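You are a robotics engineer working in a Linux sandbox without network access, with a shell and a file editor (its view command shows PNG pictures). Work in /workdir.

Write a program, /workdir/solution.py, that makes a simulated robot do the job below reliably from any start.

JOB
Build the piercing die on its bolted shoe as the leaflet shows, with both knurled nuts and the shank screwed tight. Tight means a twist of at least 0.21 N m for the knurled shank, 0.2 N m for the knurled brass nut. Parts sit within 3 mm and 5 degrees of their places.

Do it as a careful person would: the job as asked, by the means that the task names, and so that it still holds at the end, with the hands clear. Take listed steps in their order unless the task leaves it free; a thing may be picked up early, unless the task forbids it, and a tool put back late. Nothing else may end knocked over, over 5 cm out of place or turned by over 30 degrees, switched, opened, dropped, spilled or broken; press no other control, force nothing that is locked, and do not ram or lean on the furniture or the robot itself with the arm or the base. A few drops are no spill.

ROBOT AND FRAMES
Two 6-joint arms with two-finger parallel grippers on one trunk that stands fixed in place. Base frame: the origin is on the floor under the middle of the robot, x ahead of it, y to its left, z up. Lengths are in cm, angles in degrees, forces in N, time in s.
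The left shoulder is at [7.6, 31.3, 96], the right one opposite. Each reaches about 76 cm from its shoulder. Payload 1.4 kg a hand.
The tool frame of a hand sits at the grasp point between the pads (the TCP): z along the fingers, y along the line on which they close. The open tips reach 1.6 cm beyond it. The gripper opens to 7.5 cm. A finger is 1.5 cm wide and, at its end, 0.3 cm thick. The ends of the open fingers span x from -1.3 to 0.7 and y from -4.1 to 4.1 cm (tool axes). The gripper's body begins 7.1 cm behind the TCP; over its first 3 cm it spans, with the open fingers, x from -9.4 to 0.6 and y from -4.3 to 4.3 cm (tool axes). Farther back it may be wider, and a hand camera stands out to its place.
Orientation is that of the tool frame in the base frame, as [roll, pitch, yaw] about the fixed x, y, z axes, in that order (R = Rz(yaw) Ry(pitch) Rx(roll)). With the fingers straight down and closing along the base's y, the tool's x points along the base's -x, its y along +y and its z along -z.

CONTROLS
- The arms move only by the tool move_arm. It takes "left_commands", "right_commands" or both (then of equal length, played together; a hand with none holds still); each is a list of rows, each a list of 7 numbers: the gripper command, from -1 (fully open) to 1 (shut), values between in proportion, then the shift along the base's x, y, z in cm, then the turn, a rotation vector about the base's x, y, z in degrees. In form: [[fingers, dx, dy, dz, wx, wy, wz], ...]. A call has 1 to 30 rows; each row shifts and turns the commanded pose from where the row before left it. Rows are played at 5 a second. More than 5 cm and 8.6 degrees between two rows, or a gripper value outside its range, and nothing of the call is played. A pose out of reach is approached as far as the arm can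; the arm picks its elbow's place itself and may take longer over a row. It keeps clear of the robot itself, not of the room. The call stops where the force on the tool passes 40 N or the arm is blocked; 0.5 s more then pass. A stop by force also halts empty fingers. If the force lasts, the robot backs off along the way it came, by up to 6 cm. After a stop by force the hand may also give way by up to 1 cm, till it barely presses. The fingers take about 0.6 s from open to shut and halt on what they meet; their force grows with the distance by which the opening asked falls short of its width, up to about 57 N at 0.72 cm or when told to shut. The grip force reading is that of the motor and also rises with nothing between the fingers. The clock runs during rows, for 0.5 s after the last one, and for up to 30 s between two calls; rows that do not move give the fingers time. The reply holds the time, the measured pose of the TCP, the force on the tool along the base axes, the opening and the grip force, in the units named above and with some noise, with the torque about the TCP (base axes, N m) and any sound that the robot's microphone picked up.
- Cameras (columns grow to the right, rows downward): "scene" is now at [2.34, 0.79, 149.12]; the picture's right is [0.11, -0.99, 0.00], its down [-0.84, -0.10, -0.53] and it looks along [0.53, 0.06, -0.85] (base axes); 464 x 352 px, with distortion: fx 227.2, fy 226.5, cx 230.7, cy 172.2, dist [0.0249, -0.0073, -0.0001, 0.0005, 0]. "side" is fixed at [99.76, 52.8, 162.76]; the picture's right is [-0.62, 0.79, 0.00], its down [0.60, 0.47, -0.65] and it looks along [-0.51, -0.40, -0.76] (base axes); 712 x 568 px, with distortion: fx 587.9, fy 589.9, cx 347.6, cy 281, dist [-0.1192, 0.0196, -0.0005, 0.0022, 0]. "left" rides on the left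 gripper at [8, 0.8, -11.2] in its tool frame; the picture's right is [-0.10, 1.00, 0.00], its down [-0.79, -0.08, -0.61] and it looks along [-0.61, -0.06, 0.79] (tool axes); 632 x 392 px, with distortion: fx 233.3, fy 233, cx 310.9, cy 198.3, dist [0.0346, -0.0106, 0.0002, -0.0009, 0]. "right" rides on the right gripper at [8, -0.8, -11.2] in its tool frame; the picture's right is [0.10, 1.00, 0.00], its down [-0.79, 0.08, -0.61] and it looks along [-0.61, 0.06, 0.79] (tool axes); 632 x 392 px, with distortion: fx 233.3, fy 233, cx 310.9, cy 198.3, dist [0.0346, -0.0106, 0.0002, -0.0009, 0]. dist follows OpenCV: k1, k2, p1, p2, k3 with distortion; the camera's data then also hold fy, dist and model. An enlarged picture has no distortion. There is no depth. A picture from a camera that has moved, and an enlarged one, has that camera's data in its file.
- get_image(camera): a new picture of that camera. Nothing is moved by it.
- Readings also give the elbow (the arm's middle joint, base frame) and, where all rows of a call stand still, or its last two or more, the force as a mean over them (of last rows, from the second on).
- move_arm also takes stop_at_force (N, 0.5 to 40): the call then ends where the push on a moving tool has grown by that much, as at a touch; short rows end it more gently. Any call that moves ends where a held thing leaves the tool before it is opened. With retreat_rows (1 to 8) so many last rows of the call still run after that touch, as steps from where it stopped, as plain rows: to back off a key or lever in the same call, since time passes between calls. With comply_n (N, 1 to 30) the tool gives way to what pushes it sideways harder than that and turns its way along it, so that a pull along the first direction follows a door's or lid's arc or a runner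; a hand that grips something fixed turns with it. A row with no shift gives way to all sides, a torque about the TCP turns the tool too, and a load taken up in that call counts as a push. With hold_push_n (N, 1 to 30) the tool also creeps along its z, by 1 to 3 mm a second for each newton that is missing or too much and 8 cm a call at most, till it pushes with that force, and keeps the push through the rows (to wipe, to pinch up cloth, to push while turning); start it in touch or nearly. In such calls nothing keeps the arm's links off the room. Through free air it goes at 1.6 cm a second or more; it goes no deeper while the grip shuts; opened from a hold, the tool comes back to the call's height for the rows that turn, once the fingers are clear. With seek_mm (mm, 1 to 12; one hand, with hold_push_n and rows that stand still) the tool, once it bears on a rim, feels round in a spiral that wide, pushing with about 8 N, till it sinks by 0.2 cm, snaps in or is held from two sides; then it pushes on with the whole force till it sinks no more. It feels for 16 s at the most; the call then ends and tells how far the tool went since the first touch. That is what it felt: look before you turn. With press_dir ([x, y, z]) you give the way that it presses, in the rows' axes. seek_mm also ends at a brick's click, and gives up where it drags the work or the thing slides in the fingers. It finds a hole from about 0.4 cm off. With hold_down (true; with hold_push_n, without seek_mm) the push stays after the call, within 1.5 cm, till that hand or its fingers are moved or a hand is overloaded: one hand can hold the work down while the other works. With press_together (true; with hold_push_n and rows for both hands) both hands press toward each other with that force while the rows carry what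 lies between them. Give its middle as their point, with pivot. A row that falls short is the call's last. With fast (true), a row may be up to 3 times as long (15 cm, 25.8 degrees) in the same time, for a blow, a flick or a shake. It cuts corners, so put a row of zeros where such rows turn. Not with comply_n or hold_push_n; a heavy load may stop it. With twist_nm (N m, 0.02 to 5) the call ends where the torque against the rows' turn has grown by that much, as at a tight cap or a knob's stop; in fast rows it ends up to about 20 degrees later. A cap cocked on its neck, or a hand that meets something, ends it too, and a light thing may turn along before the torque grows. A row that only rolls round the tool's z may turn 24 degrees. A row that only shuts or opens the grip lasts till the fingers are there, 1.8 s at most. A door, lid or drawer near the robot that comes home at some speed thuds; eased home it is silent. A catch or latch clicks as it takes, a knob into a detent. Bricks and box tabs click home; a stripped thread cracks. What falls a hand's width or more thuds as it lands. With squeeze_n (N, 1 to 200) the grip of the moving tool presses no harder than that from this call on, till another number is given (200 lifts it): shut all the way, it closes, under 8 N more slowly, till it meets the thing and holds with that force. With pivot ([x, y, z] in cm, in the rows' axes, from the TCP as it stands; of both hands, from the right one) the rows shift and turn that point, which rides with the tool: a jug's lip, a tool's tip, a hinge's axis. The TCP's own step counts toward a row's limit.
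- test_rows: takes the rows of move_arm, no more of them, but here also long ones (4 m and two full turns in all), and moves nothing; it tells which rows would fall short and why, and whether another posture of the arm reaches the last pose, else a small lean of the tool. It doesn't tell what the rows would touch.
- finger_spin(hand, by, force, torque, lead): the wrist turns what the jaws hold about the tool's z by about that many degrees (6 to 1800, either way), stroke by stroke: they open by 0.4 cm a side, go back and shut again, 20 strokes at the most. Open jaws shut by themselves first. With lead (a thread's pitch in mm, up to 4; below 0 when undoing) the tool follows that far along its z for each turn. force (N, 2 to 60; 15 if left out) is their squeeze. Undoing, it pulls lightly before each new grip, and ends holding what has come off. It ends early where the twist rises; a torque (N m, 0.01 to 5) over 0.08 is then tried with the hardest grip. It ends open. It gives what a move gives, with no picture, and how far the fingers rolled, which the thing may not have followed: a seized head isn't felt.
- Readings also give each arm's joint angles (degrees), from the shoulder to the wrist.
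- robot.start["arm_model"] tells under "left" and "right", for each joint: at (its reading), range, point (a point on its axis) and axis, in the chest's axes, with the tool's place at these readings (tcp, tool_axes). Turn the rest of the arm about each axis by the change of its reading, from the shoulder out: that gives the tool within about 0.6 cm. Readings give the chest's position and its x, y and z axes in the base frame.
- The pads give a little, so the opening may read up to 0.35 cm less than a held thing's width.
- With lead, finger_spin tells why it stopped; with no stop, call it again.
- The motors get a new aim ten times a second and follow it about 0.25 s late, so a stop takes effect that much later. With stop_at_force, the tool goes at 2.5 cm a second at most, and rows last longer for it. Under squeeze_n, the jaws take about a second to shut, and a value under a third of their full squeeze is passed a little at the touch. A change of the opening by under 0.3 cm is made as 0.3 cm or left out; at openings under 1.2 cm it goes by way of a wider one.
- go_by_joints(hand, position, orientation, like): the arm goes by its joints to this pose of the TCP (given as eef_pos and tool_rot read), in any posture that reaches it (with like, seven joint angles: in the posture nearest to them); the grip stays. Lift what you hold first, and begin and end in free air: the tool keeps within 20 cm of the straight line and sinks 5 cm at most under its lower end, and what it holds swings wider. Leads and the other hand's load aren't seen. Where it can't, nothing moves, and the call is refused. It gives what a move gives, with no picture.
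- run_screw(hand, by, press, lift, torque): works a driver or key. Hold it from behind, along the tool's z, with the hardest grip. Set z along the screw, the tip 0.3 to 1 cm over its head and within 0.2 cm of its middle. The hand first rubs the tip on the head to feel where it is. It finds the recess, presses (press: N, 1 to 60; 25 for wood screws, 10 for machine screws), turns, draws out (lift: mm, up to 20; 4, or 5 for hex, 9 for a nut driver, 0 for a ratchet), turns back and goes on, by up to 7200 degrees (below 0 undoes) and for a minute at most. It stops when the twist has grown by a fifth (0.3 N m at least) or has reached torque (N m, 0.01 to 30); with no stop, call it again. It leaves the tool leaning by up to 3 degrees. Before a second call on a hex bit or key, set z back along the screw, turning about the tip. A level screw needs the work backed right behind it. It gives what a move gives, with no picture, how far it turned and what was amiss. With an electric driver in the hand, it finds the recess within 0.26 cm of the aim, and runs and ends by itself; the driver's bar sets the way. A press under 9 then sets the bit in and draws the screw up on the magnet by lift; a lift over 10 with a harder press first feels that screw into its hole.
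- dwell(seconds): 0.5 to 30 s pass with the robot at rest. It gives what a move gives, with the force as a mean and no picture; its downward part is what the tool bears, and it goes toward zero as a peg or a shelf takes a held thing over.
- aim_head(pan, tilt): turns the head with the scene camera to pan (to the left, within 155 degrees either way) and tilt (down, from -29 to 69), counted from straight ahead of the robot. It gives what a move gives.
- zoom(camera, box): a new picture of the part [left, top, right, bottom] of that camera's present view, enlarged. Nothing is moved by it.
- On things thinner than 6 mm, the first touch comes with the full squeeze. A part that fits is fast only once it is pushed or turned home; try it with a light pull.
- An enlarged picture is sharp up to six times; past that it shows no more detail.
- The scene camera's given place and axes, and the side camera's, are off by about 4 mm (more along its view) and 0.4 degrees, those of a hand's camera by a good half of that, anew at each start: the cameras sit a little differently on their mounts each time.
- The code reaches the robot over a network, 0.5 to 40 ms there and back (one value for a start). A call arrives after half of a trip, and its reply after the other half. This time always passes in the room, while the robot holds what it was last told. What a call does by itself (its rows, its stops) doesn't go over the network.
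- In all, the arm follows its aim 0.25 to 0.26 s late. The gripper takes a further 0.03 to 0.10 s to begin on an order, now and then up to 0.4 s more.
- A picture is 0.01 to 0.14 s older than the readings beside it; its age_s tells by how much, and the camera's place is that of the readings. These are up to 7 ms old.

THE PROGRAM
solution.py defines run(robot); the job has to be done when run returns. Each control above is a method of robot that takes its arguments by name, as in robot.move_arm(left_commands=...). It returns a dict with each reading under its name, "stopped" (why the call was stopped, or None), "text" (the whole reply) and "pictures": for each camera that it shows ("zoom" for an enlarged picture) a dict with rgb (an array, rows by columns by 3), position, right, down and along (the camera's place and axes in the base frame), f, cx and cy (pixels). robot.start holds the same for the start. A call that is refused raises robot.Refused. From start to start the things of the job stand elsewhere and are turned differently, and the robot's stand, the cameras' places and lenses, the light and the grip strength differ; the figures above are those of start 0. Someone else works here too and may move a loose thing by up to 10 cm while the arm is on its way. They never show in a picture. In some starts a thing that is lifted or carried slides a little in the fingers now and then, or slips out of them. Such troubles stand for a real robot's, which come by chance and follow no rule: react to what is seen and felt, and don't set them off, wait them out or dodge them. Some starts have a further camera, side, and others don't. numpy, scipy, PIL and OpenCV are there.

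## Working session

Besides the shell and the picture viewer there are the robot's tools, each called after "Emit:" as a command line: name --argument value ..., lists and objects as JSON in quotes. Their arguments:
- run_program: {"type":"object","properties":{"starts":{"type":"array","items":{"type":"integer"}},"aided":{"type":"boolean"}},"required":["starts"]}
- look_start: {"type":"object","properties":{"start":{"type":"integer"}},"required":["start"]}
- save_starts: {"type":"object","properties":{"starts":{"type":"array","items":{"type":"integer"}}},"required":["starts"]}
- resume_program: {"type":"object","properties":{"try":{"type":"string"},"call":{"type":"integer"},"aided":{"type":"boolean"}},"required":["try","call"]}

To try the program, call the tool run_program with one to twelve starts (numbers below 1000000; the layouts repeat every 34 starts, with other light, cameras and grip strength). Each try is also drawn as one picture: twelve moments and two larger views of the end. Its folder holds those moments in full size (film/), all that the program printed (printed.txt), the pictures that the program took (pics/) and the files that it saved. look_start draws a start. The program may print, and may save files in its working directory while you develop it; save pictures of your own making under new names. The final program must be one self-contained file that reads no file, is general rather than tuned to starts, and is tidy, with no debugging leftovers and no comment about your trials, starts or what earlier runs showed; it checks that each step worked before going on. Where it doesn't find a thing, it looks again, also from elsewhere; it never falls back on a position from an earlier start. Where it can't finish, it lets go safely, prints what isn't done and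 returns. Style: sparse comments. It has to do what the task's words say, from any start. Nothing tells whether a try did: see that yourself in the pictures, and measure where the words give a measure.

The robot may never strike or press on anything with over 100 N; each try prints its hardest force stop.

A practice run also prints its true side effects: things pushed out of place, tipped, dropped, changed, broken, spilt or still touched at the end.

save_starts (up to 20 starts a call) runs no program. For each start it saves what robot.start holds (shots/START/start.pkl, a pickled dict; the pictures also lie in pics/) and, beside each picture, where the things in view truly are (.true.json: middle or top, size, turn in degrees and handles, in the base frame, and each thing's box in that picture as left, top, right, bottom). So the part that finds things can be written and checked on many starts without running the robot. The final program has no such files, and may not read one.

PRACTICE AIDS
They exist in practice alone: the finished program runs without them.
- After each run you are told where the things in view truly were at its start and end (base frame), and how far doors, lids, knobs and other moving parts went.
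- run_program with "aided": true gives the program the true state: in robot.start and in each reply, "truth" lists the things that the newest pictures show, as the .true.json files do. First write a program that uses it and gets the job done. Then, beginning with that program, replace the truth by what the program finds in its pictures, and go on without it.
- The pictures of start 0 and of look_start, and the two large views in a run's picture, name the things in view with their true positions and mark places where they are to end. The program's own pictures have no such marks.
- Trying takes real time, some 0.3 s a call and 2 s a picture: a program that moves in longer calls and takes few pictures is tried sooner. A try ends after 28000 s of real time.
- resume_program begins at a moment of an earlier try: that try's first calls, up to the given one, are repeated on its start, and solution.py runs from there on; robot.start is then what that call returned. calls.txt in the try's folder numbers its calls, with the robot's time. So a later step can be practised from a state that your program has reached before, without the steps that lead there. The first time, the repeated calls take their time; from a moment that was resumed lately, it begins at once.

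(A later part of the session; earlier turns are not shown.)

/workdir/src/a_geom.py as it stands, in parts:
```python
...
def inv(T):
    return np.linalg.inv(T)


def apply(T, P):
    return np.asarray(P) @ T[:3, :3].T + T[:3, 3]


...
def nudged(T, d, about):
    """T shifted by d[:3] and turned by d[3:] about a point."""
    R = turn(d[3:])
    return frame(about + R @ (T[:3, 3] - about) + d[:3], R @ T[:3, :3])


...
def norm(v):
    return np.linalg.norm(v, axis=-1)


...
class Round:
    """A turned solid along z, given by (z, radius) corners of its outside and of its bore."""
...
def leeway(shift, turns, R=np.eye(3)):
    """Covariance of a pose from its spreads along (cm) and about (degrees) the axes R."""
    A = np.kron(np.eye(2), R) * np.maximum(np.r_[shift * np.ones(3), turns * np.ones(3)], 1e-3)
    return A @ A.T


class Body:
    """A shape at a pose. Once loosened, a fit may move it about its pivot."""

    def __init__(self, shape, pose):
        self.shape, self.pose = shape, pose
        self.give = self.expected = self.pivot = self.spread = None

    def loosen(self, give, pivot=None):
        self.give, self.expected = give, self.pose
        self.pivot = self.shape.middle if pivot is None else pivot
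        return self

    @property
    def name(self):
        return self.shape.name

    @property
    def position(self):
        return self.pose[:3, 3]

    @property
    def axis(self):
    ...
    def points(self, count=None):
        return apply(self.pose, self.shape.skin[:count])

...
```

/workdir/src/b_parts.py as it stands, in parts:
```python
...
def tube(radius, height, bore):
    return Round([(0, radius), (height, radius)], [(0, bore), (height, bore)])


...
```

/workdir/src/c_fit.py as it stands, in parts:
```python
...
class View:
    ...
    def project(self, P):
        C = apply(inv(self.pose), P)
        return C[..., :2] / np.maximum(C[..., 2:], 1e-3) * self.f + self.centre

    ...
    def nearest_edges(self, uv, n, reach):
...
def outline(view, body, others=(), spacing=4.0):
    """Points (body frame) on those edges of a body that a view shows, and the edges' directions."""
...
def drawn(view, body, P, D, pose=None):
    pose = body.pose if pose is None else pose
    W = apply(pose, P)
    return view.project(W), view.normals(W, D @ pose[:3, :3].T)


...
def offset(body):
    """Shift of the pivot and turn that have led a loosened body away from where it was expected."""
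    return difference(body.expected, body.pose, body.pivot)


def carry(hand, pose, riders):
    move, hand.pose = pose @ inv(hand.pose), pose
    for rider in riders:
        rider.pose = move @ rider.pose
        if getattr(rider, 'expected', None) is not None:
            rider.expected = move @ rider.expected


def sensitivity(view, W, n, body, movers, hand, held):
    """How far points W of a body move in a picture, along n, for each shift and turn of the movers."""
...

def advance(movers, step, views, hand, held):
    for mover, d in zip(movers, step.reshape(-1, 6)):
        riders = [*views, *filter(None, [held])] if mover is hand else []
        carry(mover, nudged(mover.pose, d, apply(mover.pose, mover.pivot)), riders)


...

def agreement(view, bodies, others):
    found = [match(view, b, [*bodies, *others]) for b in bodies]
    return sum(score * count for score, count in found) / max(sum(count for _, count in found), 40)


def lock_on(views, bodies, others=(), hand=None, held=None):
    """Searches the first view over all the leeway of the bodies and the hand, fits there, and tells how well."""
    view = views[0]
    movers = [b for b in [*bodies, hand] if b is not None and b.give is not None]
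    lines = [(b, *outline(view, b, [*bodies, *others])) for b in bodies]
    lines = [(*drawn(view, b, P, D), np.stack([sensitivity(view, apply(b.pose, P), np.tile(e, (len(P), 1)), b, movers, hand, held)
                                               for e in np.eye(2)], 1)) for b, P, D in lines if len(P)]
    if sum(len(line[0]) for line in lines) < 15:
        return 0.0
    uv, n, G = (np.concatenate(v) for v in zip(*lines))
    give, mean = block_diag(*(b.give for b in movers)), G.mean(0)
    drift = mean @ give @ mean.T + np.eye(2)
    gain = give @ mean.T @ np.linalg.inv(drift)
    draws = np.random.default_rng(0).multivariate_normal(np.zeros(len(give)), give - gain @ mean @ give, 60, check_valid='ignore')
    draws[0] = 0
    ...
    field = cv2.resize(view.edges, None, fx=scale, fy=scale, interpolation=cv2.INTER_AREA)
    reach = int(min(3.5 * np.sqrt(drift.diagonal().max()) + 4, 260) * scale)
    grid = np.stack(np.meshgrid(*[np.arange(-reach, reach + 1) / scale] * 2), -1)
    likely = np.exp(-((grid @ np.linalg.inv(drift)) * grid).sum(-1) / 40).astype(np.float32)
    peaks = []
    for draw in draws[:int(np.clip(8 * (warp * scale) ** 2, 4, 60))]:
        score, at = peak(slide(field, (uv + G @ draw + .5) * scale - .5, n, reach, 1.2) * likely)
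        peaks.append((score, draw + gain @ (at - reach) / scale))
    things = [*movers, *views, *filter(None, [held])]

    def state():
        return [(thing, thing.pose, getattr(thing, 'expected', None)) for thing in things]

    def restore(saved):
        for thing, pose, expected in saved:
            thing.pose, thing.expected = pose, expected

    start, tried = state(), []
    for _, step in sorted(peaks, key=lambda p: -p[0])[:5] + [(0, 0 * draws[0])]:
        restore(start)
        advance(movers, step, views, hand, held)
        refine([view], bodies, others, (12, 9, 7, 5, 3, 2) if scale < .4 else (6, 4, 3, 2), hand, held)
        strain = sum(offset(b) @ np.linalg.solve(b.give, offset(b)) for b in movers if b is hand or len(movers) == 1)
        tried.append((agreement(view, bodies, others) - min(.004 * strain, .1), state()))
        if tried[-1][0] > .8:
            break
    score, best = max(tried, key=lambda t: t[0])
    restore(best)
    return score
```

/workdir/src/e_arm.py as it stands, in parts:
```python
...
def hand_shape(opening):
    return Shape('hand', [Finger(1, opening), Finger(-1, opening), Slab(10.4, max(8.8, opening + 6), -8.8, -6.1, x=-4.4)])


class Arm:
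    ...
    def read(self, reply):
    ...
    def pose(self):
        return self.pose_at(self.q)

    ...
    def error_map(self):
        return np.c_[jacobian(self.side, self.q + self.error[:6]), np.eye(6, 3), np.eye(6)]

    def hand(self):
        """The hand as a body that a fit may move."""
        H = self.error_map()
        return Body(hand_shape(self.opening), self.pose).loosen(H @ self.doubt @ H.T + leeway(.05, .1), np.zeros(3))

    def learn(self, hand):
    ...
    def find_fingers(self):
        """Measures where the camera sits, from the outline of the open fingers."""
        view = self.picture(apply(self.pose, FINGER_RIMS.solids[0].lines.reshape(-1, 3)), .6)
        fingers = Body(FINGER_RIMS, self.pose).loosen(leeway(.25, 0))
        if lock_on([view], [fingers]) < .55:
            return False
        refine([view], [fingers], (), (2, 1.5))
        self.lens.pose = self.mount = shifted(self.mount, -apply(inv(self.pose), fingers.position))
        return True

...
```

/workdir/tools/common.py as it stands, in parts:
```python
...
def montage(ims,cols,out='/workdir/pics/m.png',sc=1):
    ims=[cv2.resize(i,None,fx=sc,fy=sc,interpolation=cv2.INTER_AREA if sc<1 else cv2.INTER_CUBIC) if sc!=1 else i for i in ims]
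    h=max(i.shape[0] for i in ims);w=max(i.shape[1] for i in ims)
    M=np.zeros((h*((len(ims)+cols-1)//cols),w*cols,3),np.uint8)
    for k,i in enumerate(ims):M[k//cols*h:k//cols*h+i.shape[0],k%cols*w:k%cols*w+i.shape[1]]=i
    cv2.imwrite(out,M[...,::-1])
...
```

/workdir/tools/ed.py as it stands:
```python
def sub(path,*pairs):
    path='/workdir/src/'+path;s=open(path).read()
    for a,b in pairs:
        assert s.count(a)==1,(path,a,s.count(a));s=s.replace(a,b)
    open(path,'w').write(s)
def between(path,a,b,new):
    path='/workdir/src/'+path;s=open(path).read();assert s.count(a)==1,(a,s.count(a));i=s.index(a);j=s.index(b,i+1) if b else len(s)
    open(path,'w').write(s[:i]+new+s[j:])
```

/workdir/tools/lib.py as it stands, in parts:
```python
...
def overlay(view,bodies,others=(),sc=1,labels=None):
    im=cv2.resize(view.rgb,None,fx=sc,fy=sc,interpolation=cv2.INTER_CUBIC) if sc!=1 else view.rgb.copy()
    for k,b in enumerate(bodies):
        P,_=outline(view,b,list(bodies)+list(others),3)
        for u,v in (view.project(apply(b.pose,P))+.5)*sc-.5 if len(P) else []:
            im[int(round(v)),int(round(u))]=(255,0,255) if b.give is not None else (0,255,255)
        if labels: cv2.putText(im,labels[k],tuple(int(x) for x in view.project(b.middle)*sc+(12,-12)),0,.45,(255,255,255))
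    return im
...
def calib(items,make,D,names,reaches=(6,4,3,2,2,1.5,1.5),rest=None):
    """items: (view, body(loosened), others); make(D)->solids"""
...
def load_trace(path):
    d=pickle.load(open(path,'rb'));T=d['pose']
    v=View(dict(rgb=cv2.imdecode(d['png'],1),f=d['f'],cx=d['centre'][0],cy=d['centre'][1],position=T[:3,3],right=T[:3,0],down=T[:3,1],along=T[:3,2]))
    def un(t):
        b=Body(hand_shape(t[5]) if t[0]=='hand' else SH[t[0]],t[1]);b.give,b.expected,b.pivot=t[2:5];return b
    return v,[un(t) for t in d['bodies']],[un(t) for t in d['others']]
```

```bash
cd /workdir; cat tools/lib.py tools/ed.py tools/build.py tools/fake.py tools/tr.py; cat /tmp/p.py; cat /tmp/d.py; cat /tmp/a.py
```

```text
import sys,time;sys.path.insert(0,'/workdir/tools')
from common import *
for _f in sorted(glob.glob('/workdir/src/[a-w]_*.py')): exec(compile(open(_f).read(),_f,'exec'))
def overlay(view,bodies,others=(),sc=1,labels=None):
    im=cv2.resize(view.rgb,None,fx=sc,fy=sc,interpolation=cv2.INTER_CUBIC) if sc!=1 else view.rgb.copy()
    for k,b in enumerate(bodies):
        P,_=outline(view,b,list(bodies)+list(others),3)
        for u,v in (view.project(apply(b.pose,P))+.5)*sc-.5 if len(P) else []:
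            im[int(round(v)),int(round(u))]=(255,0,255) if b.give is not None else (0,255,255)
        if labels: cv2.putText(im,labels[k],tuple(int(x) for x in view.project(b.middle)*sc+(12,-12)),0,.45,(255,255,255))
    return im
SH={s.name:s for s in (SHOE,RACK,LEAFLET,BLOCK,STRIPPER,HOLDER,BUTTON,PIN,SPACER,NUT,PILLAR,SPRING,BUSH,PUNCH,DISC,SHANK)}
def calib(items,make,D,names,reaches=(6,4,3,2,2,1.5,1.5),rest=None):
    """items: (view, body(loosened), others); make(D)->solids"""
    for reach in reaches:
        S=Shape('x',make(D));n=len(names);H=np.zeros((n,n));g=np.zeros(n)
        for v,b,oth in items:
            b.shape=S;refine([v],[b],oth,(reach,reach))
            step=2.5*norm(b.middle-v.eye)/v.f*1.00037
            eye=apply(inv(b.pose),v.eye)
            def pts(S): return [np.vstack(x) for x in zip(*[e for s in S for e in s.edges(eye,step)])]
            P,Dd=pts(S.solids);W=apply(b.pose,P)
            keep=~np.any([crosses(s,P,eye,-.015) for s in S.solids],0)&v.inside(v.project(W))
            for o in oth: keep&=~o.hides(W,v.eye,.1 if o.name=='hand' else -.015)
            uv,nn=drawn(v,b,P,Dd);miss,w=v.nearest_edges(uv,nn,reach);w=w*keep/(1+(miss/max(.5,reach/3))**2)/3
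            J=[]
            for k in range(6):
                d=np.zeros(6);d[k]=1e-3
                J.append(((v.project(apply(nudged(b.pose,d,apply(b.pose,b.pivot)),P))-uv)*nn).sum(1)/1e-3)
            for nm in names:
                d=dict(D);d[nm]+=1e-6;P2=pts(make(d))[0]
                J.append(((v.project(apply(b.pose,P2))-uv)*nn).sum(1)/1e-6 if P2.shape==P.shape else 0*miss)
            J=np.array(J).T;pr=np.linalg.inv(b.give);A=J.T@(J*w[:,None]);A[:6,:6]+=pr;r=J.T@(w*miss);r[:6]-=pr@offset(b)
            K=np.linalg.solve(A[:6,:6],A[:6,6:]);H+=A[6:,6:]-A[6:,:6]@K;g+=r[6:]-K.T@r[:6]
        d=np.linalg.solve(H+np.eye(n)*20,g)
        for nm,x in zip(names,d): D[nm]=float(D[nm]+x)
    sd=np.sqrt(np.diag(np.linalg.inv(H+np.eye(n))))
    print(len(items),' '.join('%s=%.3f(%.3f)'%(nm,D[nm],s) for nm,s in zip(names,sd)))
def nudge_to(v,b,others,reach,blur=1.5):
    P,Dd=outline(v,b,others,2.5)
    if len(P)<12: return 0
    uv,n=drawn(v,b,P,Dd);s,at=peak(slide(v.edges,uv,n,reach,blur))
    c=b.middle;b.pose=shifted(b.pose,v.on_level(v.project(c)+at-reach,c[2])-c);return s
def note(*a): print(*a)
def trace(*a): pass
def load_trace(path):
    d=pickle.load(open(path,'rb'));T=d['pose']
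    v=View(dict(rgb=cv2.imdecode(d['png'],1),f=d['f'],cx=d['centre'][0],cy=d['centre'][1],position=T[:3,3],right=T[:3,0],down=T[:3,1],along=T[:3,2]))
    def un(t):
        b=Body(hand_shape(t[5]) if t[0]=='hand' else SH[t[0]],t[1]);b.give,b.expected,b.pivot=t[2:5];return b
    return v,[un(t) for t in d['bodies']],[un(t) for t in d['others']]
def sub(path,*pairs):
    path='/workdir/src/'+path;s=open(path).read()
    for a,b in pairs:
        assert s.count(a)==1,(path,a,s.count(a));s=s.replace(a,b)
    open(path,'w').write(s)
def between(path,a,b,new):
    path='/workdir/src/'+path;s=open(path).read();assert s.count(a)==1,(a,s.count(a));i=s.index(a);j=s.index(b,i+1) if b else len(s)
    open(path,'w').write(s[:i]+new+s[j:])
import glob,sys,re
mode=sys.argv[1] if len(sys.argv)>1 else 'dev'
parts=[f for f in sorted(glob.glob('/workdir/src/[a-w]_*.py'))]
txt=''.join(open(f).read() for f in parts)
if mode=='final':
    txt=''.join(l for l in txt.splitlines(True) if not l.rstrip().endswith('# dev'))
else:
    txt+=open('/workdir/src/dev_main.py').read()
    if mode!='dev': txt+=open('/workdir/src/%s.py'%mode).read()
open('/workdir/solution.py','w').write(txt);compile(txt,'solution.py','exec');print(len(txt.splitlines()),'lines')
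# dry run of solution.py with a friction-only arm and perfect vision: python3 tools/fake.py START
import sys,os,pickle,numpy as np
S=int(sys.argv[1]);d='/tmp/fake_start%d'%S;os.system('rm -rf %s;mkdir -p %s'%(d,d));os.chdir(d)
out=sys.stdout
G={'__name__':'sol'};exec(compile(open('/workdir/solution.py').read(),'/workdir/solution.py','exec'),G);globals().update({k:v for k,v in G.items() if k[0]!='_'})
rng=np.random.default_rng(S)
class Fake:
    Refused=ValueError
    def __init__(s):
        s.start=pickle.load(open('/workdir/shots/%d/start.pkl'%S,'rb'));s.t=0
        s.cmd={n:frame(s.start[n+'_eef_pos'],Rotation.from_euler('xyz',s.start[n+'_tool_rot'],degrees=True).as_matrix()) for n in('left','right')}
        s.q={n:inverse(1 if n=='left' else -1,s.cmd[n]) for n in s.cmd};s.w={n:7.5 for n in s.cmd};s.width=0
    def move_arm(s,**kw):
        r=dict(stopped=None,text='')
        for n in s.cmd:
            side=1 if n=='left' else -1;rows=kw.get(n+'_commands',[]);assert len(rows)<=30
            arm=JOB[0].arms[n=='right']
            for row in rows:
                k=3 if kw.get('fast') else 1
                assert norm(row[1:4])<=5*k and norm(row[4:])<=8.6*k and -1<=row[0]<=1 and all(type(x) in(float,int) for x in row),row
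                s.cmd[n]=frame(s.cmd[n][:3,3]+row[1:4],turn(row[4:])@s.cmd[n][:3,:3]);a=inverse(side,s.cmd[n])+arm.sag(s.q[n])
                p=PLAY+rng.normal(size=6)*SCATTER*.7;s.q[n]=np.clip(s.q[n],a-abs(p),a+abs(p));s.t+=.2
                s.w[n]=max((1-row[0])*3.75,s.width-.05)
            T=forward(side,s.q[n]);r.update({n+'_eef_pos':T[:3,3],n+'_tool_rot':Rotation.from_matrix(T[:3,:3]).as_euler('xyz',degrees=True),n+'_gripper_width':s.w[n],n+'_ft_force':[0,0,0],n+'_moment':[0,0,0],n+'_grasp_force':50})
        s.t+=.5;r['t']=s.t;return r
    def zoom(s,camera,box): return dict(pictures=dict(zoom=s.start['pictures'][camera]))
R=Fake();JOB=[]
def lock(views,bodies,others=(),hand=None,held=None):
    for b in [*bodies,hand]:
        if b is not None and b.give is not None: b.spread=b.give*.05
    return .9
G.update(lock_on=lock,refine=lambda views,bodies,others=(),reaches=0,hand=None,held=None:lock(views,bodies,others,hand),agreement=lambda *a:.9,trace=lambda *a:0,checkpoint=lambda j:0)
def survey(self):
    JOB[:]=[self]
    for arm in self.arms: self.park(arm)
    if self.shoe: return
    found=pickle.load(open('/workdir/shots/%d/found.pkl'%S,'rb'));found=[Body(G['SH'][n],T) for n,T in found]
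    self.shoe=next(b for b in found if b.name=='shoe');y=self.shoe.position[1];self.corners=np.array([[23,y-64,74],[85,y-64,74],[85,y+64,74],[23,y+64,74.]]);self.fixtures=[b for b in found if b.name in('rack','leaflet')];self.loose=[b for b in found if b.shape.grip]
Job.survey=survey
_take=Job.take
def take(self,body,*a): R.width=body.shape.grip.width;return _take(self,body,*a)
Job.take=take
G['run'](R)
import sys;sys.path.insert(0,'/workdir/tools')
from common import *
run=sys.argv[1];fs=[f for a in sys.argv[2:] for f in sorted(glob.glob('/workdir/runs/%s/tr/%04d_*.jpg'%((a.split(':')[0],int(a.split(':')[1])) if ':' in a else (run,int(a)))))]
print([f.split('/')[-1] for f in fs]);montage([cv2.imread(f)[...,::-1] for f in fs],2,sc=float(os.environ.get('SC',1)))
exec(open('/workdir/tools/lib.py').read())
class Rb: pass
def tilt_of(G): return np.degrees(np.arctan2(G[0,2],-G[2,2]))
for s in map(int,sys.argv[1:]):
    t0=time.time()
    rb=Rb();rb.start=pickle.load(open(f'/workdir/shots/{s}/start.pkl','rb'));arms=[Arm(rb,'left'),Arm(rb,'right')]
    B=[Body(SH[n],p) for n,p in pickle.load(open(f'/workdir/shots/{s}/found.pkl','rb'))]
    shoe=[b for b in B if b.shape is SHOE][0];loose=[b for b in B if b.shape.grip]
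    y=shoe.position[1];corners=np.array([[23,y-64,74],[85,y-64,74],[85,y+64,74],[23,y+64,74.]])
    out=[]
    for seat in SEATS:
        pose=shoe.pose@frame((seat.x,0,seat.z));txt=seat.shape.name[:4]
        for k in range(4):
            opts=[]
            for b in loose:
                if b.shape is seat.shape:
                    room=Room([o for o in B if o is not b]);c=plan_carry(room,corners,arms,b,seat_station(room,arms,seat,pose))
                    if c: opts.append((c.cost,len(opts),c,b))
            if not opts: txt+=' NONE';b=[b for b in loose if b.shape is seat.shape][0];txt+=str(b.position.round());b.pose=pose;loose.remove(b);break
            _,_,c,b=min(opts);b.pose=c.end;txt+=' %s%.0f:%.1f'%(c.arm.name[0],tilt_of(c.grasp),c.cost)
            if c.final: b.pose=pose;loose.remove(b);break
        if 'NONE' in txt or txt.count(':')>1 or c.cost>3.5: out.append(txt)
    print(s,'%.0fs'%(time.time()-t0),' | '.join(out))
exec(open('/workdir/tools/lib.py').read())
from collections import defaultdict
ims=[];OUT={}
for s in map(int,sys.argv[1:]):
    t0=time.time()
    ov=Overview([View(p) for p in pickle.load(open(f'/workdir/shots/{s}/tiles.pkl','rb'))],np.array([16,-95.]),np.array([78,95.]))
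    tab=ov.table();ov.keep_to(tab);lf=ov.leaflet();known=[];lab=[];log=[]
    if lf: known.append(lf);ov.explain(lf);lab.append('leaflet');log.append('leaf %s %.0f'%(lf.position[:2],heading(lf.pose[:3,0])))
    t1=time.time()
    for group in ([(SHOE,1,0)],[(RACK,1,0)],[(HOLDER,1,0)],[(STRIPPER,1,0)],[(BLOCK,1,0)],[(DISC,1,0),(SPRING,2,0),(SPACER,2,0),(BUSH,2,0),(NUT,2,0),(SHANK,1,1)],[(BUTTON,2,0)],[(PIN,1,0),(PIN,1,1)]):
        c=[];need={}
        for sh,n,f in group: c+=ov.search(sh,rests_of(sh,f),known,n+4);need[sh]=n
        rest=defaultdict(float)
        for sc,b in sorted(c,key=lambda x:-x[0]):
            if any(clash(b,o) for o in known): continue
            if need[b.shape]>0:
                need[b.shape]-=1;known.append(b);ov.explain(b,known);lab.append('%s %.2f'%(b.name,sc));log.append(lab[-1])
                if b.shape is RACK:
                    for (x,r),sh in zip(RACK_HOLES,(PILLAR,PILLAR,PUNCH,PUNCH)):
                        p=Body(sh,b.pose@frame((x,0,.6)));refine([ov],[p.loosen(leeway((.1,.1,0),(2,2,0)),Z*1.0)],known,(4,3,2,1.5));sc=ov.rate(p,known);known.append(p);ov.explain(p,known);lab.append('%.2f'%sc);log.append(lab[-1])
            else: rest[b.name]=max(rest[b.name],sc)
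        log.append('('+' '.join('%s %.2f'%(k[:3],v) for k,v in rest.items())+')')
    log.append('patches '+str([(ov.on_level(u,75)[:2].round(),round(float(a),1)) for u,a in ov.patches()]))
    bad=[]
    for th in truth(s):
        k={'plate':'stripper'}.get(th['name'].split()[-1],th['name'].split()[-1])
        d=min([norm(b.middle-th['centre']) for b in known if b.name==k]+[99])
        if d>2: bad.append('%s %.1f'%(k,d))
    print(s,'%.1f %.1f'%(t1-t0,time.time()-t1),' '.join(l for l in log if l[:4] not in('leaf','shoe','hold','stri','bloc','spri','spac','nut ','disc','bush','()')),'BAD',bad)
    ims.append(overlay(ov,known,labels=lab));pickle.dump([(b.name,b.pose) for b in known],open(f'/workdir/shots/{s}/found.pkl','wb'))
montage(ims[:2],1)
exec(open('/workdir/tools/lib.py').read())
import sys
def moves(run):
    f=open('/workdir/runs/%s/moves.pkl'%run,'rb');out=[]
    while True:
        try: out.append(pickle.load(f))
        except EOFError: return out
def meas(r,n): return frame(r[n+'_eef_pos'],Rotation.from_euler('xyz',r[n+'_tool_rot'],degrees=True).as_matrix())
def history(run):
    s=run.split('start')[1];st=pickle.load(open('/workdir/shots/%s/start.pkl'%s,'rb'))
    cmd={n:meas(st,n) for n in('left','right')};prev={n:inverse(1 if n=='left' else -1,cmd[n]) for n in cmd};ok={n:True for n in cmd};H=[]
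    for name,kw,r in moves(run):
        for n in cmd:
            side=1 if n=='left' else -1
            q=inverse(side,meas(r,n));rows=kw.get(n+'_commands');aims=[inverse(side,cmd[n])]
            for row in rows or []:
                cmd[n]=frame(cmd[n][:3,3]+row[1:4],turn(row[4:])@cmd[n][:3,:3]);aims.append(inverse(side,cmd[n]))
            mine=rows or kw.get('hand')==n
            if mine and (len(kw)>1): ok[n]=False
            if mine and r['stopped'] and 'measured' in r['stopped']: cmd[n]=meas(r,n);ok[n]=True;aims[-1]=q
            if mine: H.append(dict(n=n,t=r['t'],aims=np.array(aims),q0=prev[n],q=q,ok=ok[n],kw=kw,r=r,force=np.array(r[n+'_ft_force'])))
            prev[n]=q
    return H
if __name__=='__main__':
    np.set_printoptions(precision=2,suppress=True,linewidth=250)
    for h in history(sys.argv[1]):
        if float(sys.argv[2])<=h['t']<=float(sys.argv[3]): print('%s %.0f %2d %d'%(h['n'][0],h['t'],len(h['aims'])-1,h['ok']),'daim',h['aims'][-1]-h['aims'][0],'dq',h['q']-h['q0'],'lag',h['aims'][-1]-h['q'])
```

View /workdir/runs/012_start0/film.png

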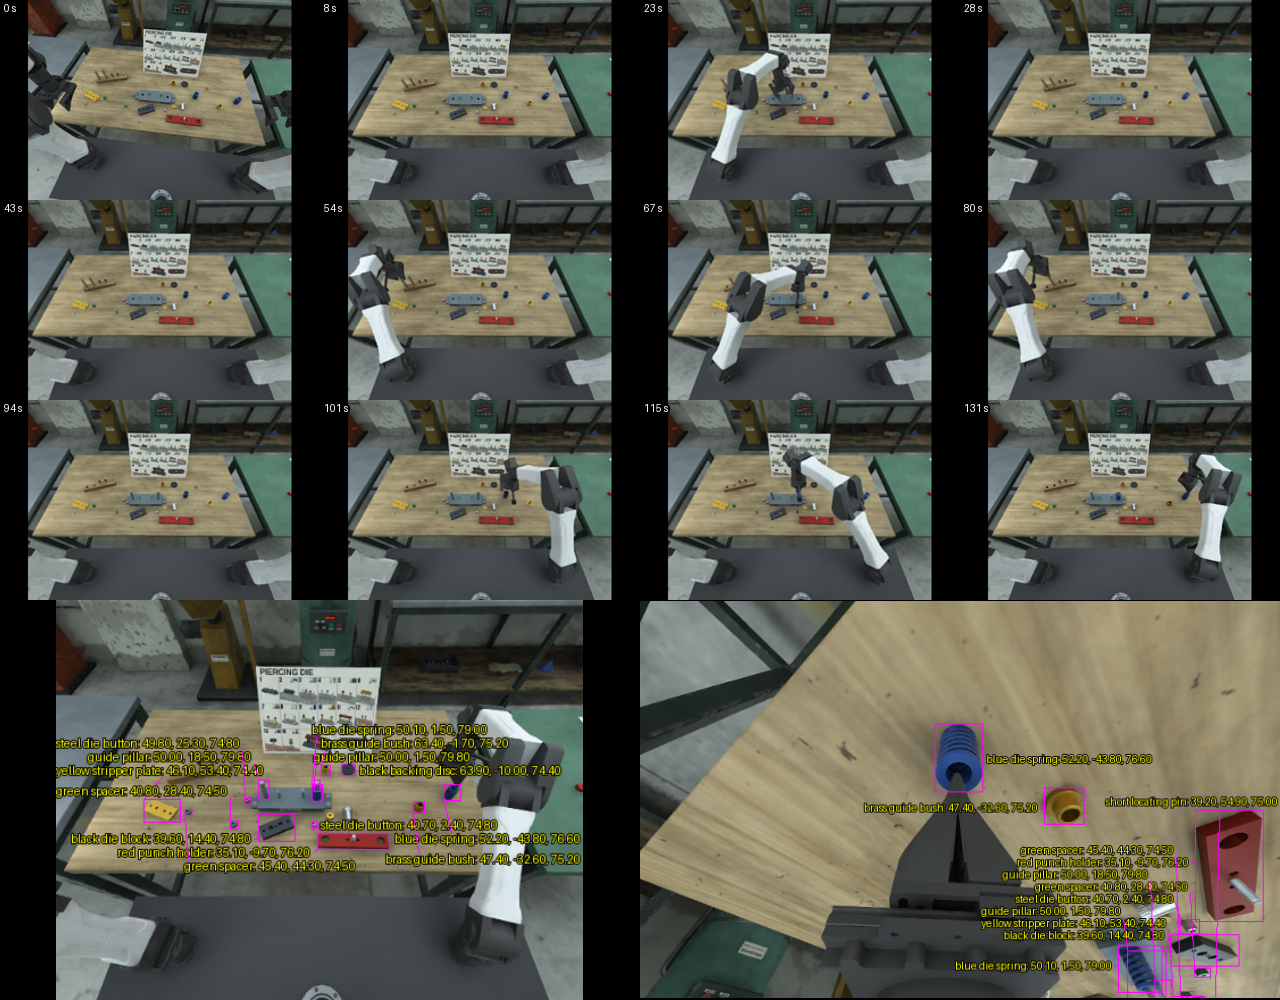

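```bash
cd /workdir; awk '$1>=150 && $1<=204' runs/012_start7/log.txt | grep -v "   move\|found \|checkpoint" | cut -c1-200; awk '$1>=314' runs/012_start7/log.txt | grep "move" | cut -c1-110; SC=.8 python3 tools/tr.py 012_start7 154 195 200
```

```text
150 152   dipped [ 0.05 -0.01 -0.96 -1.9  -1.76 -7.35] [-4.5  2.9  0.8]
152 153   check pin 0.94 [ 0.01  0.02  0.06 -0.01 -0.1   0.  ] hand [-0.02 -0.01  0.03 -0.06  0.04  0.07]
152 153 SPACER -4 left cost 0.6 tilt 5 [36.33 37.02 74.  ] final
154 158   look spacer 0.04 body [ 0.53  0.52  0.   -0.    0.   -0.  ] hand [-0.24 -0.2  -0.1  -0.02  0.03  0.  ]
154 158 TROUBLE the spacer is not where it was
174 162 SPACER -4 left cost 0.6 tilt 5 [27.85 36.05 74.  ] final
176 168   look spacer 0.92 body [-0.14  0.08 -0.    0.03 -0.01 -0.  ] hand [ 0.08 -0.01  0.29 -0.19  0.04 -0.  ]
178 170   look spacer 0.87 body [ 0.   -0.    0.01  0.02  0.03 -0.  ] hand [-0.02  0.02 -0.08 -0.09 -0.16  0.  ]
179 171   before grip [-0.1   0.   -0.03  0.06  0.31  0.28] [-1.9  1.   4.1]
180 173   gripped 2.07 59.8 [-0.15  0.03 -0.07  0.15  0.42  0.29] [ 0.9 -0.3  1. ]
184 178   seat look 0.64 0.82 held [ 0.01 -0.03 -0.03 -1.18 -0.62 -0.  ] hand [-0.14 -0.11 -0.18  0.35  0.02  0.11]
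187 179   seat look 0.73 0.80 held [ 0.01 -0.08 -0.15  0.34 -0.06 -0.  ] hand [ 0.06  0.1   0.06 -0.24  0.08 -0.08]
187 179   hover [ 0.31 -0.    0.19 -0.25 -0.36  0.07] 4.5
189 181   steered [ 0.02  0.01  0.12 -0.2   0.05  2.69] 0.7
190 182   dipped [-0.11  0.13 -0.22  0.25  0.53  2.72] [ 5.3 -5.1  2.4]
191 184   dipped [-0.13  0.14 -0.24  0.42  0.73  2.72] [-3.6  3.   3.8]
193 184   seat look 0.88 0.79 held [ 0.01  0.01  0.07 -0.8  -0.38 -0.  ] hand [ 0.   -0.02 -0.11  0.14 -0.04  0.04]
193 184   probed [-0.11  0.12 -0.28 -0.24  0.33  2.75]
196 185   seat look 0.82 0.80 held [-0.01 -0.05 -0.13  0.07 -0.07 -0.  ] hand [ 0.04 -0.06  0.13 -0.05  0.    0.04]
196 185   hover [ 0.03  0.06 -0.08 -0.18  0.39  2.9 ] 1.2
197 187   dipped [-0.08  0.2  -0.3   0.16  0.74  2.96] [ 3.5 -3.   2.9]
198 188   dipped [-0.08  0.2  -0.3   0.22  0.81  2.96] [-0.6  0.4  3.5]
200 188   seat look 0.92 0.80 held [ 0.01 -0.01 -0.01 -0.34 -0.16 -0.  ] hand [-0.07  0.07 -0.05  0.04 -0.05 -0.05]
200 188   probed [-0.14  0.26 -0.35 -0.09  0.61  2.91]
201 191   lowered [-0.06  0.12  3.14 -0.19 -0.61  0.53] [ 5.3 -4.  12.3] 
202 192   lowered [-0.05  0.09  3.88 -0.54 -0.98  0.38] [ 3.  -1.3 12.4] 
204 195   check spacer 0.30 [-0.01  0.04 -0.94 -0.12 -0.03  0.  ] hand [ 0.08 -0.04 -0.01 -0.1   0.02 -0.01]
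204 195 SPACER 4 left cost 1.3 tilt 0 [24.86  4.38 74.  ] final
315 386       move [ 0 -1  1 -1 -1 -1] lag [-0.03  0.23 -0.42  0.39 -0.44 -1.14] bias [ 0.01  0.25 -0.48  0.3 
316 390       move [ 1 -1  1 -1 -1 -1] lag [-0.04  0.5  -0.95  0.87 -0.58 -2.34] bias [ 0.01  0.25 -0.48  0.3 
317 394       move [ 1  1 -1  1 -1 -1] lag [-0.07  0.23 -0.41  0.61 -0.51 -2.71] bias [ 0.01  0.25 -0.48  0.3 
318 396       move [ 0 -1 -1  1  0  0] lag [-0.04 -0.32 -0.62  0.26  0.07  0.36] bias [ 0.01  0.5  -0.03  0.08
319 396 checkpoint {'zoom': (126, 133), 'move_arm': (189, 1068), 'aim_head': (2, 5), 'get_image': (2, 2)} cpu 
['0154_look.jpg', '0200_seat.jpg', '0200_seat_.jpg']
```

View /workdir/pics/m.png

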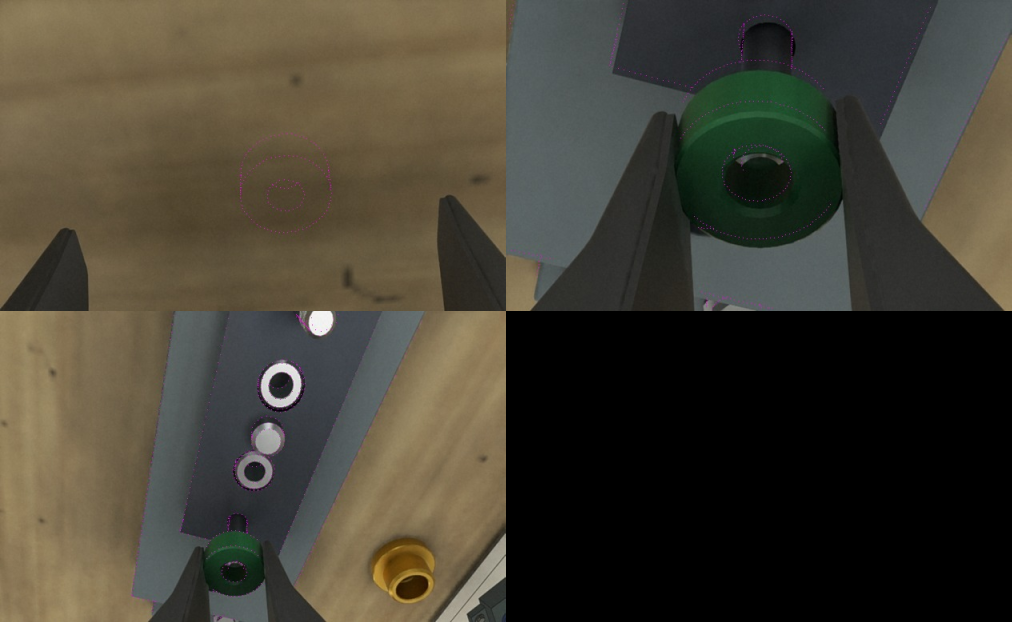

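```bash
cd /workdir; cat tools/common.py | head -40; cat > /tmp/c.py <<'E'
exec(open('/workdir/tools/lib.py').read())
from collections import defaultdict
IDX=defaultdict(list)
for f in sorted(glob.glob('/workdir/runs/01[12]_start*/tr/*_seat.pkl')):
    d=pickle.load(open(f,'rb'));IDX[d['bodies'][0][0]].append(f)
print({k:len(v) for k,v in IDX.items()})
ims=[]
for n in sys.argv[1:]:
    n,k=n.split(':');f=IDX[n][int(k)];print(f)
    v,B,O=load_trace(f);uv=v.project(B[0].points(400));lo=np.maximum(uv.min(0)-25,0).astype(int);hi=(uv.max(0)+25).astype(int)
    sc=min(500/(hi-lo).max(),3)
    im=overlay(v,B[:1],O,sc)[int(lo[1]*sc):int(hi[1]*sc),int(lo[0]*sc):int(hi[0]*sc)]
    im=np.clip((im/255.)**.7*255,0,255).astype(np.uint8)
    c=np.zeros((500,500,3),np.uint8);c[:im.shape[0],:im.shape[1]]=im[:500,:500];ims.append(c)
montage(ims,3)
E
python3 /tmp/c.py spacer:-3 spacer:3 nut:-1 button:-1 bush:-1 pin:-1
```

```text
import json,glob,cv2,numpy as np,pickle,os,re
np.set_printoptions(precision=2,suppress=True,linewidth=170)
def loadpic(png):
    d=json.load(open(png[:-4]+'.json'));d={k:(np.array(v) if isinstance(v,list) else v) for k,v in d.items()}
    d['rgb']=cv2.imread(png)[...,::-1].copy();return d
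def truth(s):
    d={}
    for f in glob.glob(f'/workdir/shots/{s}/pics/*.true.json'):
        for th in json.load(open(f))['things']: d[(th['name'],tuple(th['centre']))]=th
    return list(d.values())
def montage(ims,cols,out='/workdir/pics/m.png',sc=1):
    ims=[cv2.resize(i,None,fx=sc,fy=sc,interpolation=cv2.INTER_AREA if sc<1 else cv2.INTER_CUBIC) if sc!=1 else i for i in ims]
    h=max(i.shape[0] for i in ims);w=max(i.shape[1] for i in ims)
    M=np.zeros((h*((len(ims)+cols-1)//cols),w*cols,3),np.uint8)
    for k,i in enumerate(ims):M[k//cols*h:k//cols*h+i.shape[0],k%cols*w:k%cols*w+i.shape[1]]=i
    cv2.imwrite(out,M[...,::-1])
def plot(series,w=300,h=220,title='',line=True):
    im=np.full((h,w,3),255,np.uint8);A=np.vstack([np.c_[x,y] for x,y in series]);lo,hi=A.min(0),A.max(0);sp=np.maximum(hi-lo,1e-9)
    f=lambda P:np.c_[8+(P[:,0]-lo[0])/sp[0]*(w-16),h-14-(P[:,1]-lo[1])/sp[1]*(h-30)].astype(np.int32)
    z=f(np.zeros((1,2)))[0];cv2.line(im,(int(z[0]),0),(int(z[0]),h),(200,200,200));cv2.line(im,(0,int(z[1])),(w,int(z[1])),(200,200,200))
    for (x,y),c in zip(series,[(0,0,255),(255,0,0),(0,150,0),(0,0,0),(200,0,200),(0,180,180)]*5):
        P=f(np.c_[x,y])
        if line: cv2.polylines(im,[P],False,c)
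        for p in P: cv2.circle(im,(int(p[0]),int(p[1])),2,c,-1)
    cv2.putText(im,'%s x%.2f..%.2f y%.2f..%.2f'%(title,lo[0],hi[0],lo[1],hi[1]),(2,11),0,.38,(0,0,0));cv2.rectangle(im,(0,0),(w-1,h-1),(0,0,0));return im
{'block': 37, 'button': 38, 'pin': 17, 'spacer': 29, 'stripper': 8, 'nut': 17, 'pillar': 18, 'spring': 10, 'bush': 10}
/workdir/runs/012_start7/tr/0200_seat.pkl
/workdir/runs/011_start2/tr/0150_seat.pkl
/workdir/runs/012_start7/tr/0266_seat.pkl
/workdir/runs/012_start7/tr/0094_seat.pkl
/workdir/runs/012_start6/tr/0156_seat.pkl
/workdir/runs/012_start7/tr/0146_seat.pkl
```

View /workdir/pics/m.png

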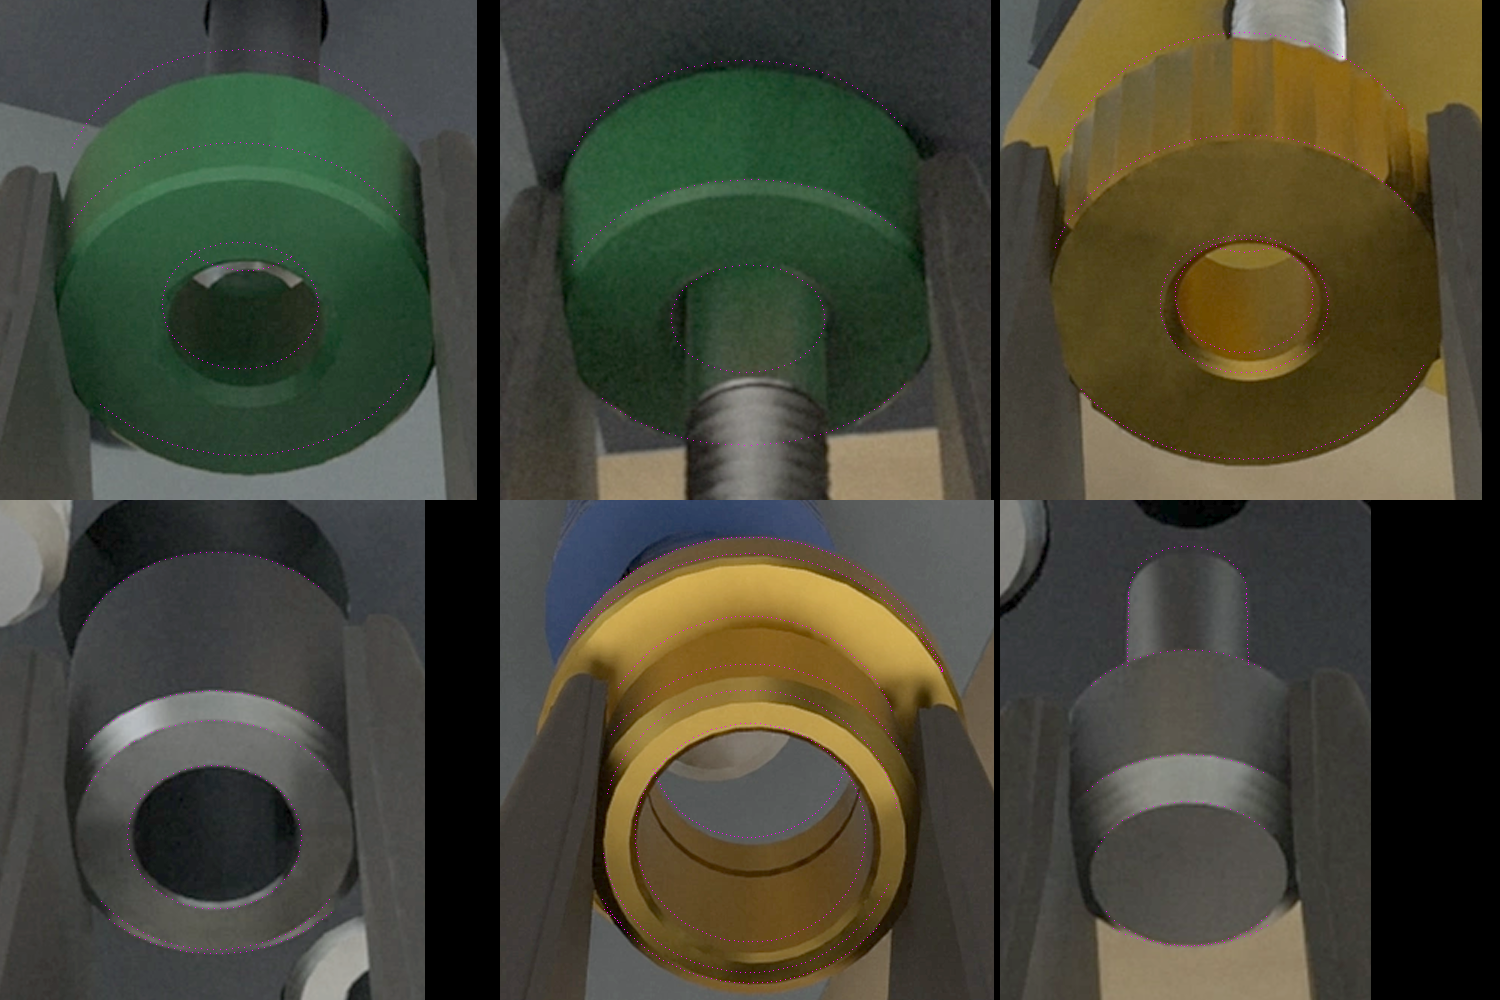

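```bash
cd /workdir; cp -r src /tmp/src_012; cat > /tmp/e.py <<'E'
exec(open('/workdir/tools/ed.py').read())
sub('a_geom.py',
('''    """A shape at a pose. Once loosened, a fit may move it about its pivot."""

    def __init__(self, shape, pose):
        self.shape, self.pose = shape, pose
''','''    """A shape at a pose. Once loosened, a fit may move it about its pivot, and its riders with it."""

    def __init__(self, shape, pose, riders=()):
        self.shape, self.pose, self.riders = shape, pose, riders
'''),
('''    @property
    def name(self):''','''    def move_to(self, pose):
        move, self.pose = pose @ inv(self.pose), pose
        for rider in self.riders:
            rider.pose = move @ rider.pose
            if getattr(rider, 'expected', None) is not None:
                rider.expected = move @ rider.expected

    @property
    def name(self):'''))
between('c_fit.py','def carry(hand, pose, riders):','def agreement(','''def sensitivity(view, W, n, body, movers):
    """How far points W of a body move in a picture, along n, for each shift and turn of the movers."""
    C = apply(inv(view.pose), W)
    pull = np.c_[n, -(n * C[:, :2]).sum(1) / C[:, 2]] * (view.f / C[:, 2:]) @ view.pose[:3, :3].T
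    J = np.zeros((len(W), len(movers), 6))
    for k, mover in enumerate(movers):
        sign = int(mover is body or body in mover.riders) - int(view in mover.riders)
        if sign:
            J[:, k] = sign * np.c_[pull, np.radians(np.cross(W - apply(mover.pose, mover.pivot), pull))]
    return J.reshape(len(W), -1)


def advance(movers, step):
    for mover, d in zip(movers, step.reshape(-1, 6)):
        mover.move_to(nudged(mover.pose, d, apply(mover.pose, mover.pivot)))


def refine(views, bodies, others=(), reaches=(6, 4, 3, 2, 1.5, 1.5), hand=None):
    """Moves the loosened bodies, and the hand that the views ride on, till the bodies' edges lie on those of the views."""
    movers = [b for b in [*bodies, hand] if b is not None and b.give is not None]
    prior = block_diag(*(np.linalg.inv(b.give) for b in movers))
    everything = [*bodies, *(o for o in others if o not in bodies)]
    for k, reach in enumerate(reaches):
        if k % 3 == 0:
            lines = [(v, b, *outline(v, b, everything)) for v in views for b in bodies]
        rows = [(np.zeros((1, len(prior))), [0.], [0.])]
        for view, body, P, D in lines:
            if len(P) >= 4:
                uv, n = drawn(view, body, P, D)
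                miss, weight = view.nearest_edges(uv, n, reach)
                rows.append((sensitivity(view, apply(body.pose, P), n, body, movers), miss, weight / max(1, len(P) / 120)))
        J, miss, weight = (np.concatenate(v) for v in zip(*rows))
        back = -prior @ np.concatenate([offset(b) for b in movers])
        step, noise = np.zeros(len(prior)), max(.5, reach / 3)
        for _ in range(4):
            w = weight / (1 + ((miss - J @ step) / noise) ** 2) / (3 * noise) ** 2
            info = prior + J.T @ (J * w[:, None])
            step = np.linalg.solve(info, back + J.T @ (w * miss))
        advance(movers, step)
    spread = np.linalg.inv(info)
    for k, mover in enumerate(movers):
        mover.spread = spread[6 * k:6 * k + 6, 6 * k:6 * k + 6]


''')
sub('c_fit.py',
('''def lock_on(views, bodies, others=(), hand=None, held=None):
    """Searches the first view over all the leeway of the bodies and the hand, fits there, and tells how well."""
    view = views[0]
''','''def lock_on(view, bodies, others=(), hand=None):
    """Searches a view over all the leeway of the bodies and the hand, fits there, and tells how well."""
'''),
('b, movers, hand, held)\n','b, movers)\n'),
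('things = [*movers, *views, *filter(None, [held])]','things = movers + [rider for mover in movers for rider in mover.riders]'),
('advance(movers, step, views, hand, held)\n        refine','advance(movers, step)\n        refine'),
('(6, 4, 3, 2), hand, held)','(6, 4, 3, 2), hand)'))
sub('e_arm.py',('lock_on([view], [fingers])','lock_on(view, [fingers])'),
('''    def hand(self):
        """The hand as a body that a fit may move."""
        H = self.error_map()
        return Body(hand_shape(self.opening), self.pose).loosen(H @ self.doubt @ H.T + leeway(.05, .1), np.zeros(3))
''','''    def hand(self, *views):
        """The hand as a body that a fit may move, and with it its views and what it holds."""
        H = self.error_map()
        hand = Body(hand_shape(self.opening), self.pose, [*views, *filter(None, [self.held])])
        return hand.loosen(H @ self.doubt @ H.T + leeway(.05, .1), np.zeros(3))
'''))
E
python3 /tmp/e.py
cat > /tmp/cal.py <<'E'
exec(open('/workdir/tools/lib.py').read())
from collections import defaultdict
IDX=defaultdict(list)
for f in sorted(glob.glob('/workdir/runs/01[1-9]_start*/tr/*_seat.pkl')+glob.glob('/workdir/runs/01[1-9]_start*/tr/*_look.pkl')):
    d=pickle.load(open(f,'rb'));IDX[d['bodies'][0][0]].append(f)
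def items(n,most=24):
    out=[];fs=IDX[n]
    for f in fs[::max(1,len(fs)//most)]:
        v,B,O=load_trace(f);b=B[0];O=[o for o in O+B[1:] if norm(o.middle-b.middle)<12]
        b.loosen(leeway(.15,1.))
        s=lock_on(v,[b],O)
        if s>.6: b.loosen(leeway(.3,1.));out.append((v,b,O))
    return out
M=dict(
spacer=(lambda D:[Round([(0,D['r']-D['c']),(D['c'],D['r']),(D['h']-D['c'],D['r']),(D['h'],D['r']-D['c'])],[(0,D['b']),(D['h']-D['k'],D['b']),(D['h'],D['b']+D['k'])])],dict(r=1.1,c=.05,h=1.,b=.44,k=.03),'c h b k'),
nut=(lambda D:[Round([(0,D['r']),(D['h'],D['r'])],[(0,D['b']),(D['h']-D['k'],D['b']),(D['h'],D['b']+D['k'])])],dict(r=1.2,h=1.2,b=.42,k=.09),'r b k'),
button=(lambda D:[Round([(0,D['r']-D['c']),(D['c'],D['r']),(D['h']-D['c'],D['r']),(D['h'],D['r']-D['c'])],[(0,D['b']),(D['h'],D['b'])])],dict(r=.8,c=.105,h=1.6,b=.436),'c h b'),
pin=(lambda D:[Round([(0,D['s']-D['e']),(D['e'],D['s']),(D['l']-.01,D['s']),(D['l'],D['r']),(D['h']-D['c'],D['r']),(D['h'],D['r']-D['c'])])],dict(s=.3,e=.06,l=1.2,r=.6,h=2.1,c=.15),'s e l h c'),
bush=(lambda D:[Round([(0,D['R']),(D['f'],D['R']),(D['f']+.01,D['r']),(D['h']-D['c'],D['r']),(D['h'],D['r']-D['c'])],[(0,D['b']),(D['h']-D['k'],D['b']),(D['h'],D['b']+D['k'])])],dict(R=1.7,f=.7,r=1.218,h=2.4,c=.15,b=.828,k=.06),'f r h c b k'),
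pillar=(lambda D:[Round([(0,D['r']-D['e']),(D['e'],D['r']),(D['h']-D['c'],D['r']),(D['h'],D['r']-D['c'])])],dict(r=.8,e=.15,c=.15,h=10.8),'e c h'),
spring=(lambda D:[tube(D['r'],D['h'],D['b'])],dict(r=1.6,h=5.2,b=.913),'r b'),
)
if __name__=='__main__':
  for n in sys.argv[1:]:
    make,D,names=M[n];it=items(n);print(n,end=' ');calib(it,make,D,names.split(),(4,3,2,2,1.5,1.5))
    ims=[]
    for v,b,O in it[::max(1,len(it)//6)][:6]:
        uv=v.project(b.points(400));lo=np.maximum(uv.min(0)-15,0).astype(int);hi=(uv.max(0)+15).astype(int);sc=min(480/(hi-lo).max(),4)
        im=overlay(v,[b],O,sc)[int(lo[1]*sc):int(hi[1]*sc),int(lo[0]*sc):int(hi[0]*sc)];ims.append(np.clip((im/255.)**.7*255,0,255).astype(np.uint8))
    montage(ims,3,'/workdir/pics/cal_%s.png'%n)
E
time python3 /tmp/cal.py spacer nut button pin bush pillar spring
```

```text
spacer 23 c=0.050(0.001) h=1.006(0.002) b=0.433(0.001) k=0.048(0.001)
nut 30 r=1.192(0.003) b=0.431(0.001) k=0.083(0.001)
button 30 c=0.104(0.001) h=1.604(0.005) b=0.433(0.001)
pin 26 s=0.306(0.001) e=-0.001(0.001) l=1.123(0.005) h=2.014(0.008) c=0.154(0.001)
bush 20 f=0.695(0.002) r=1.205(0.001) h=2.353(0.003) c=0.143(0.001) b=0.838(0.001) k=0.052(0.001)
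pillar 32 e=0.169(0.059) c=0.162(0.001) h=10.833(0.053)
spring 22 r=1.592(0.002) b=0.911(0.001)
real	0m28.963s
user	0m28.777s
sys	0m0.402s
```

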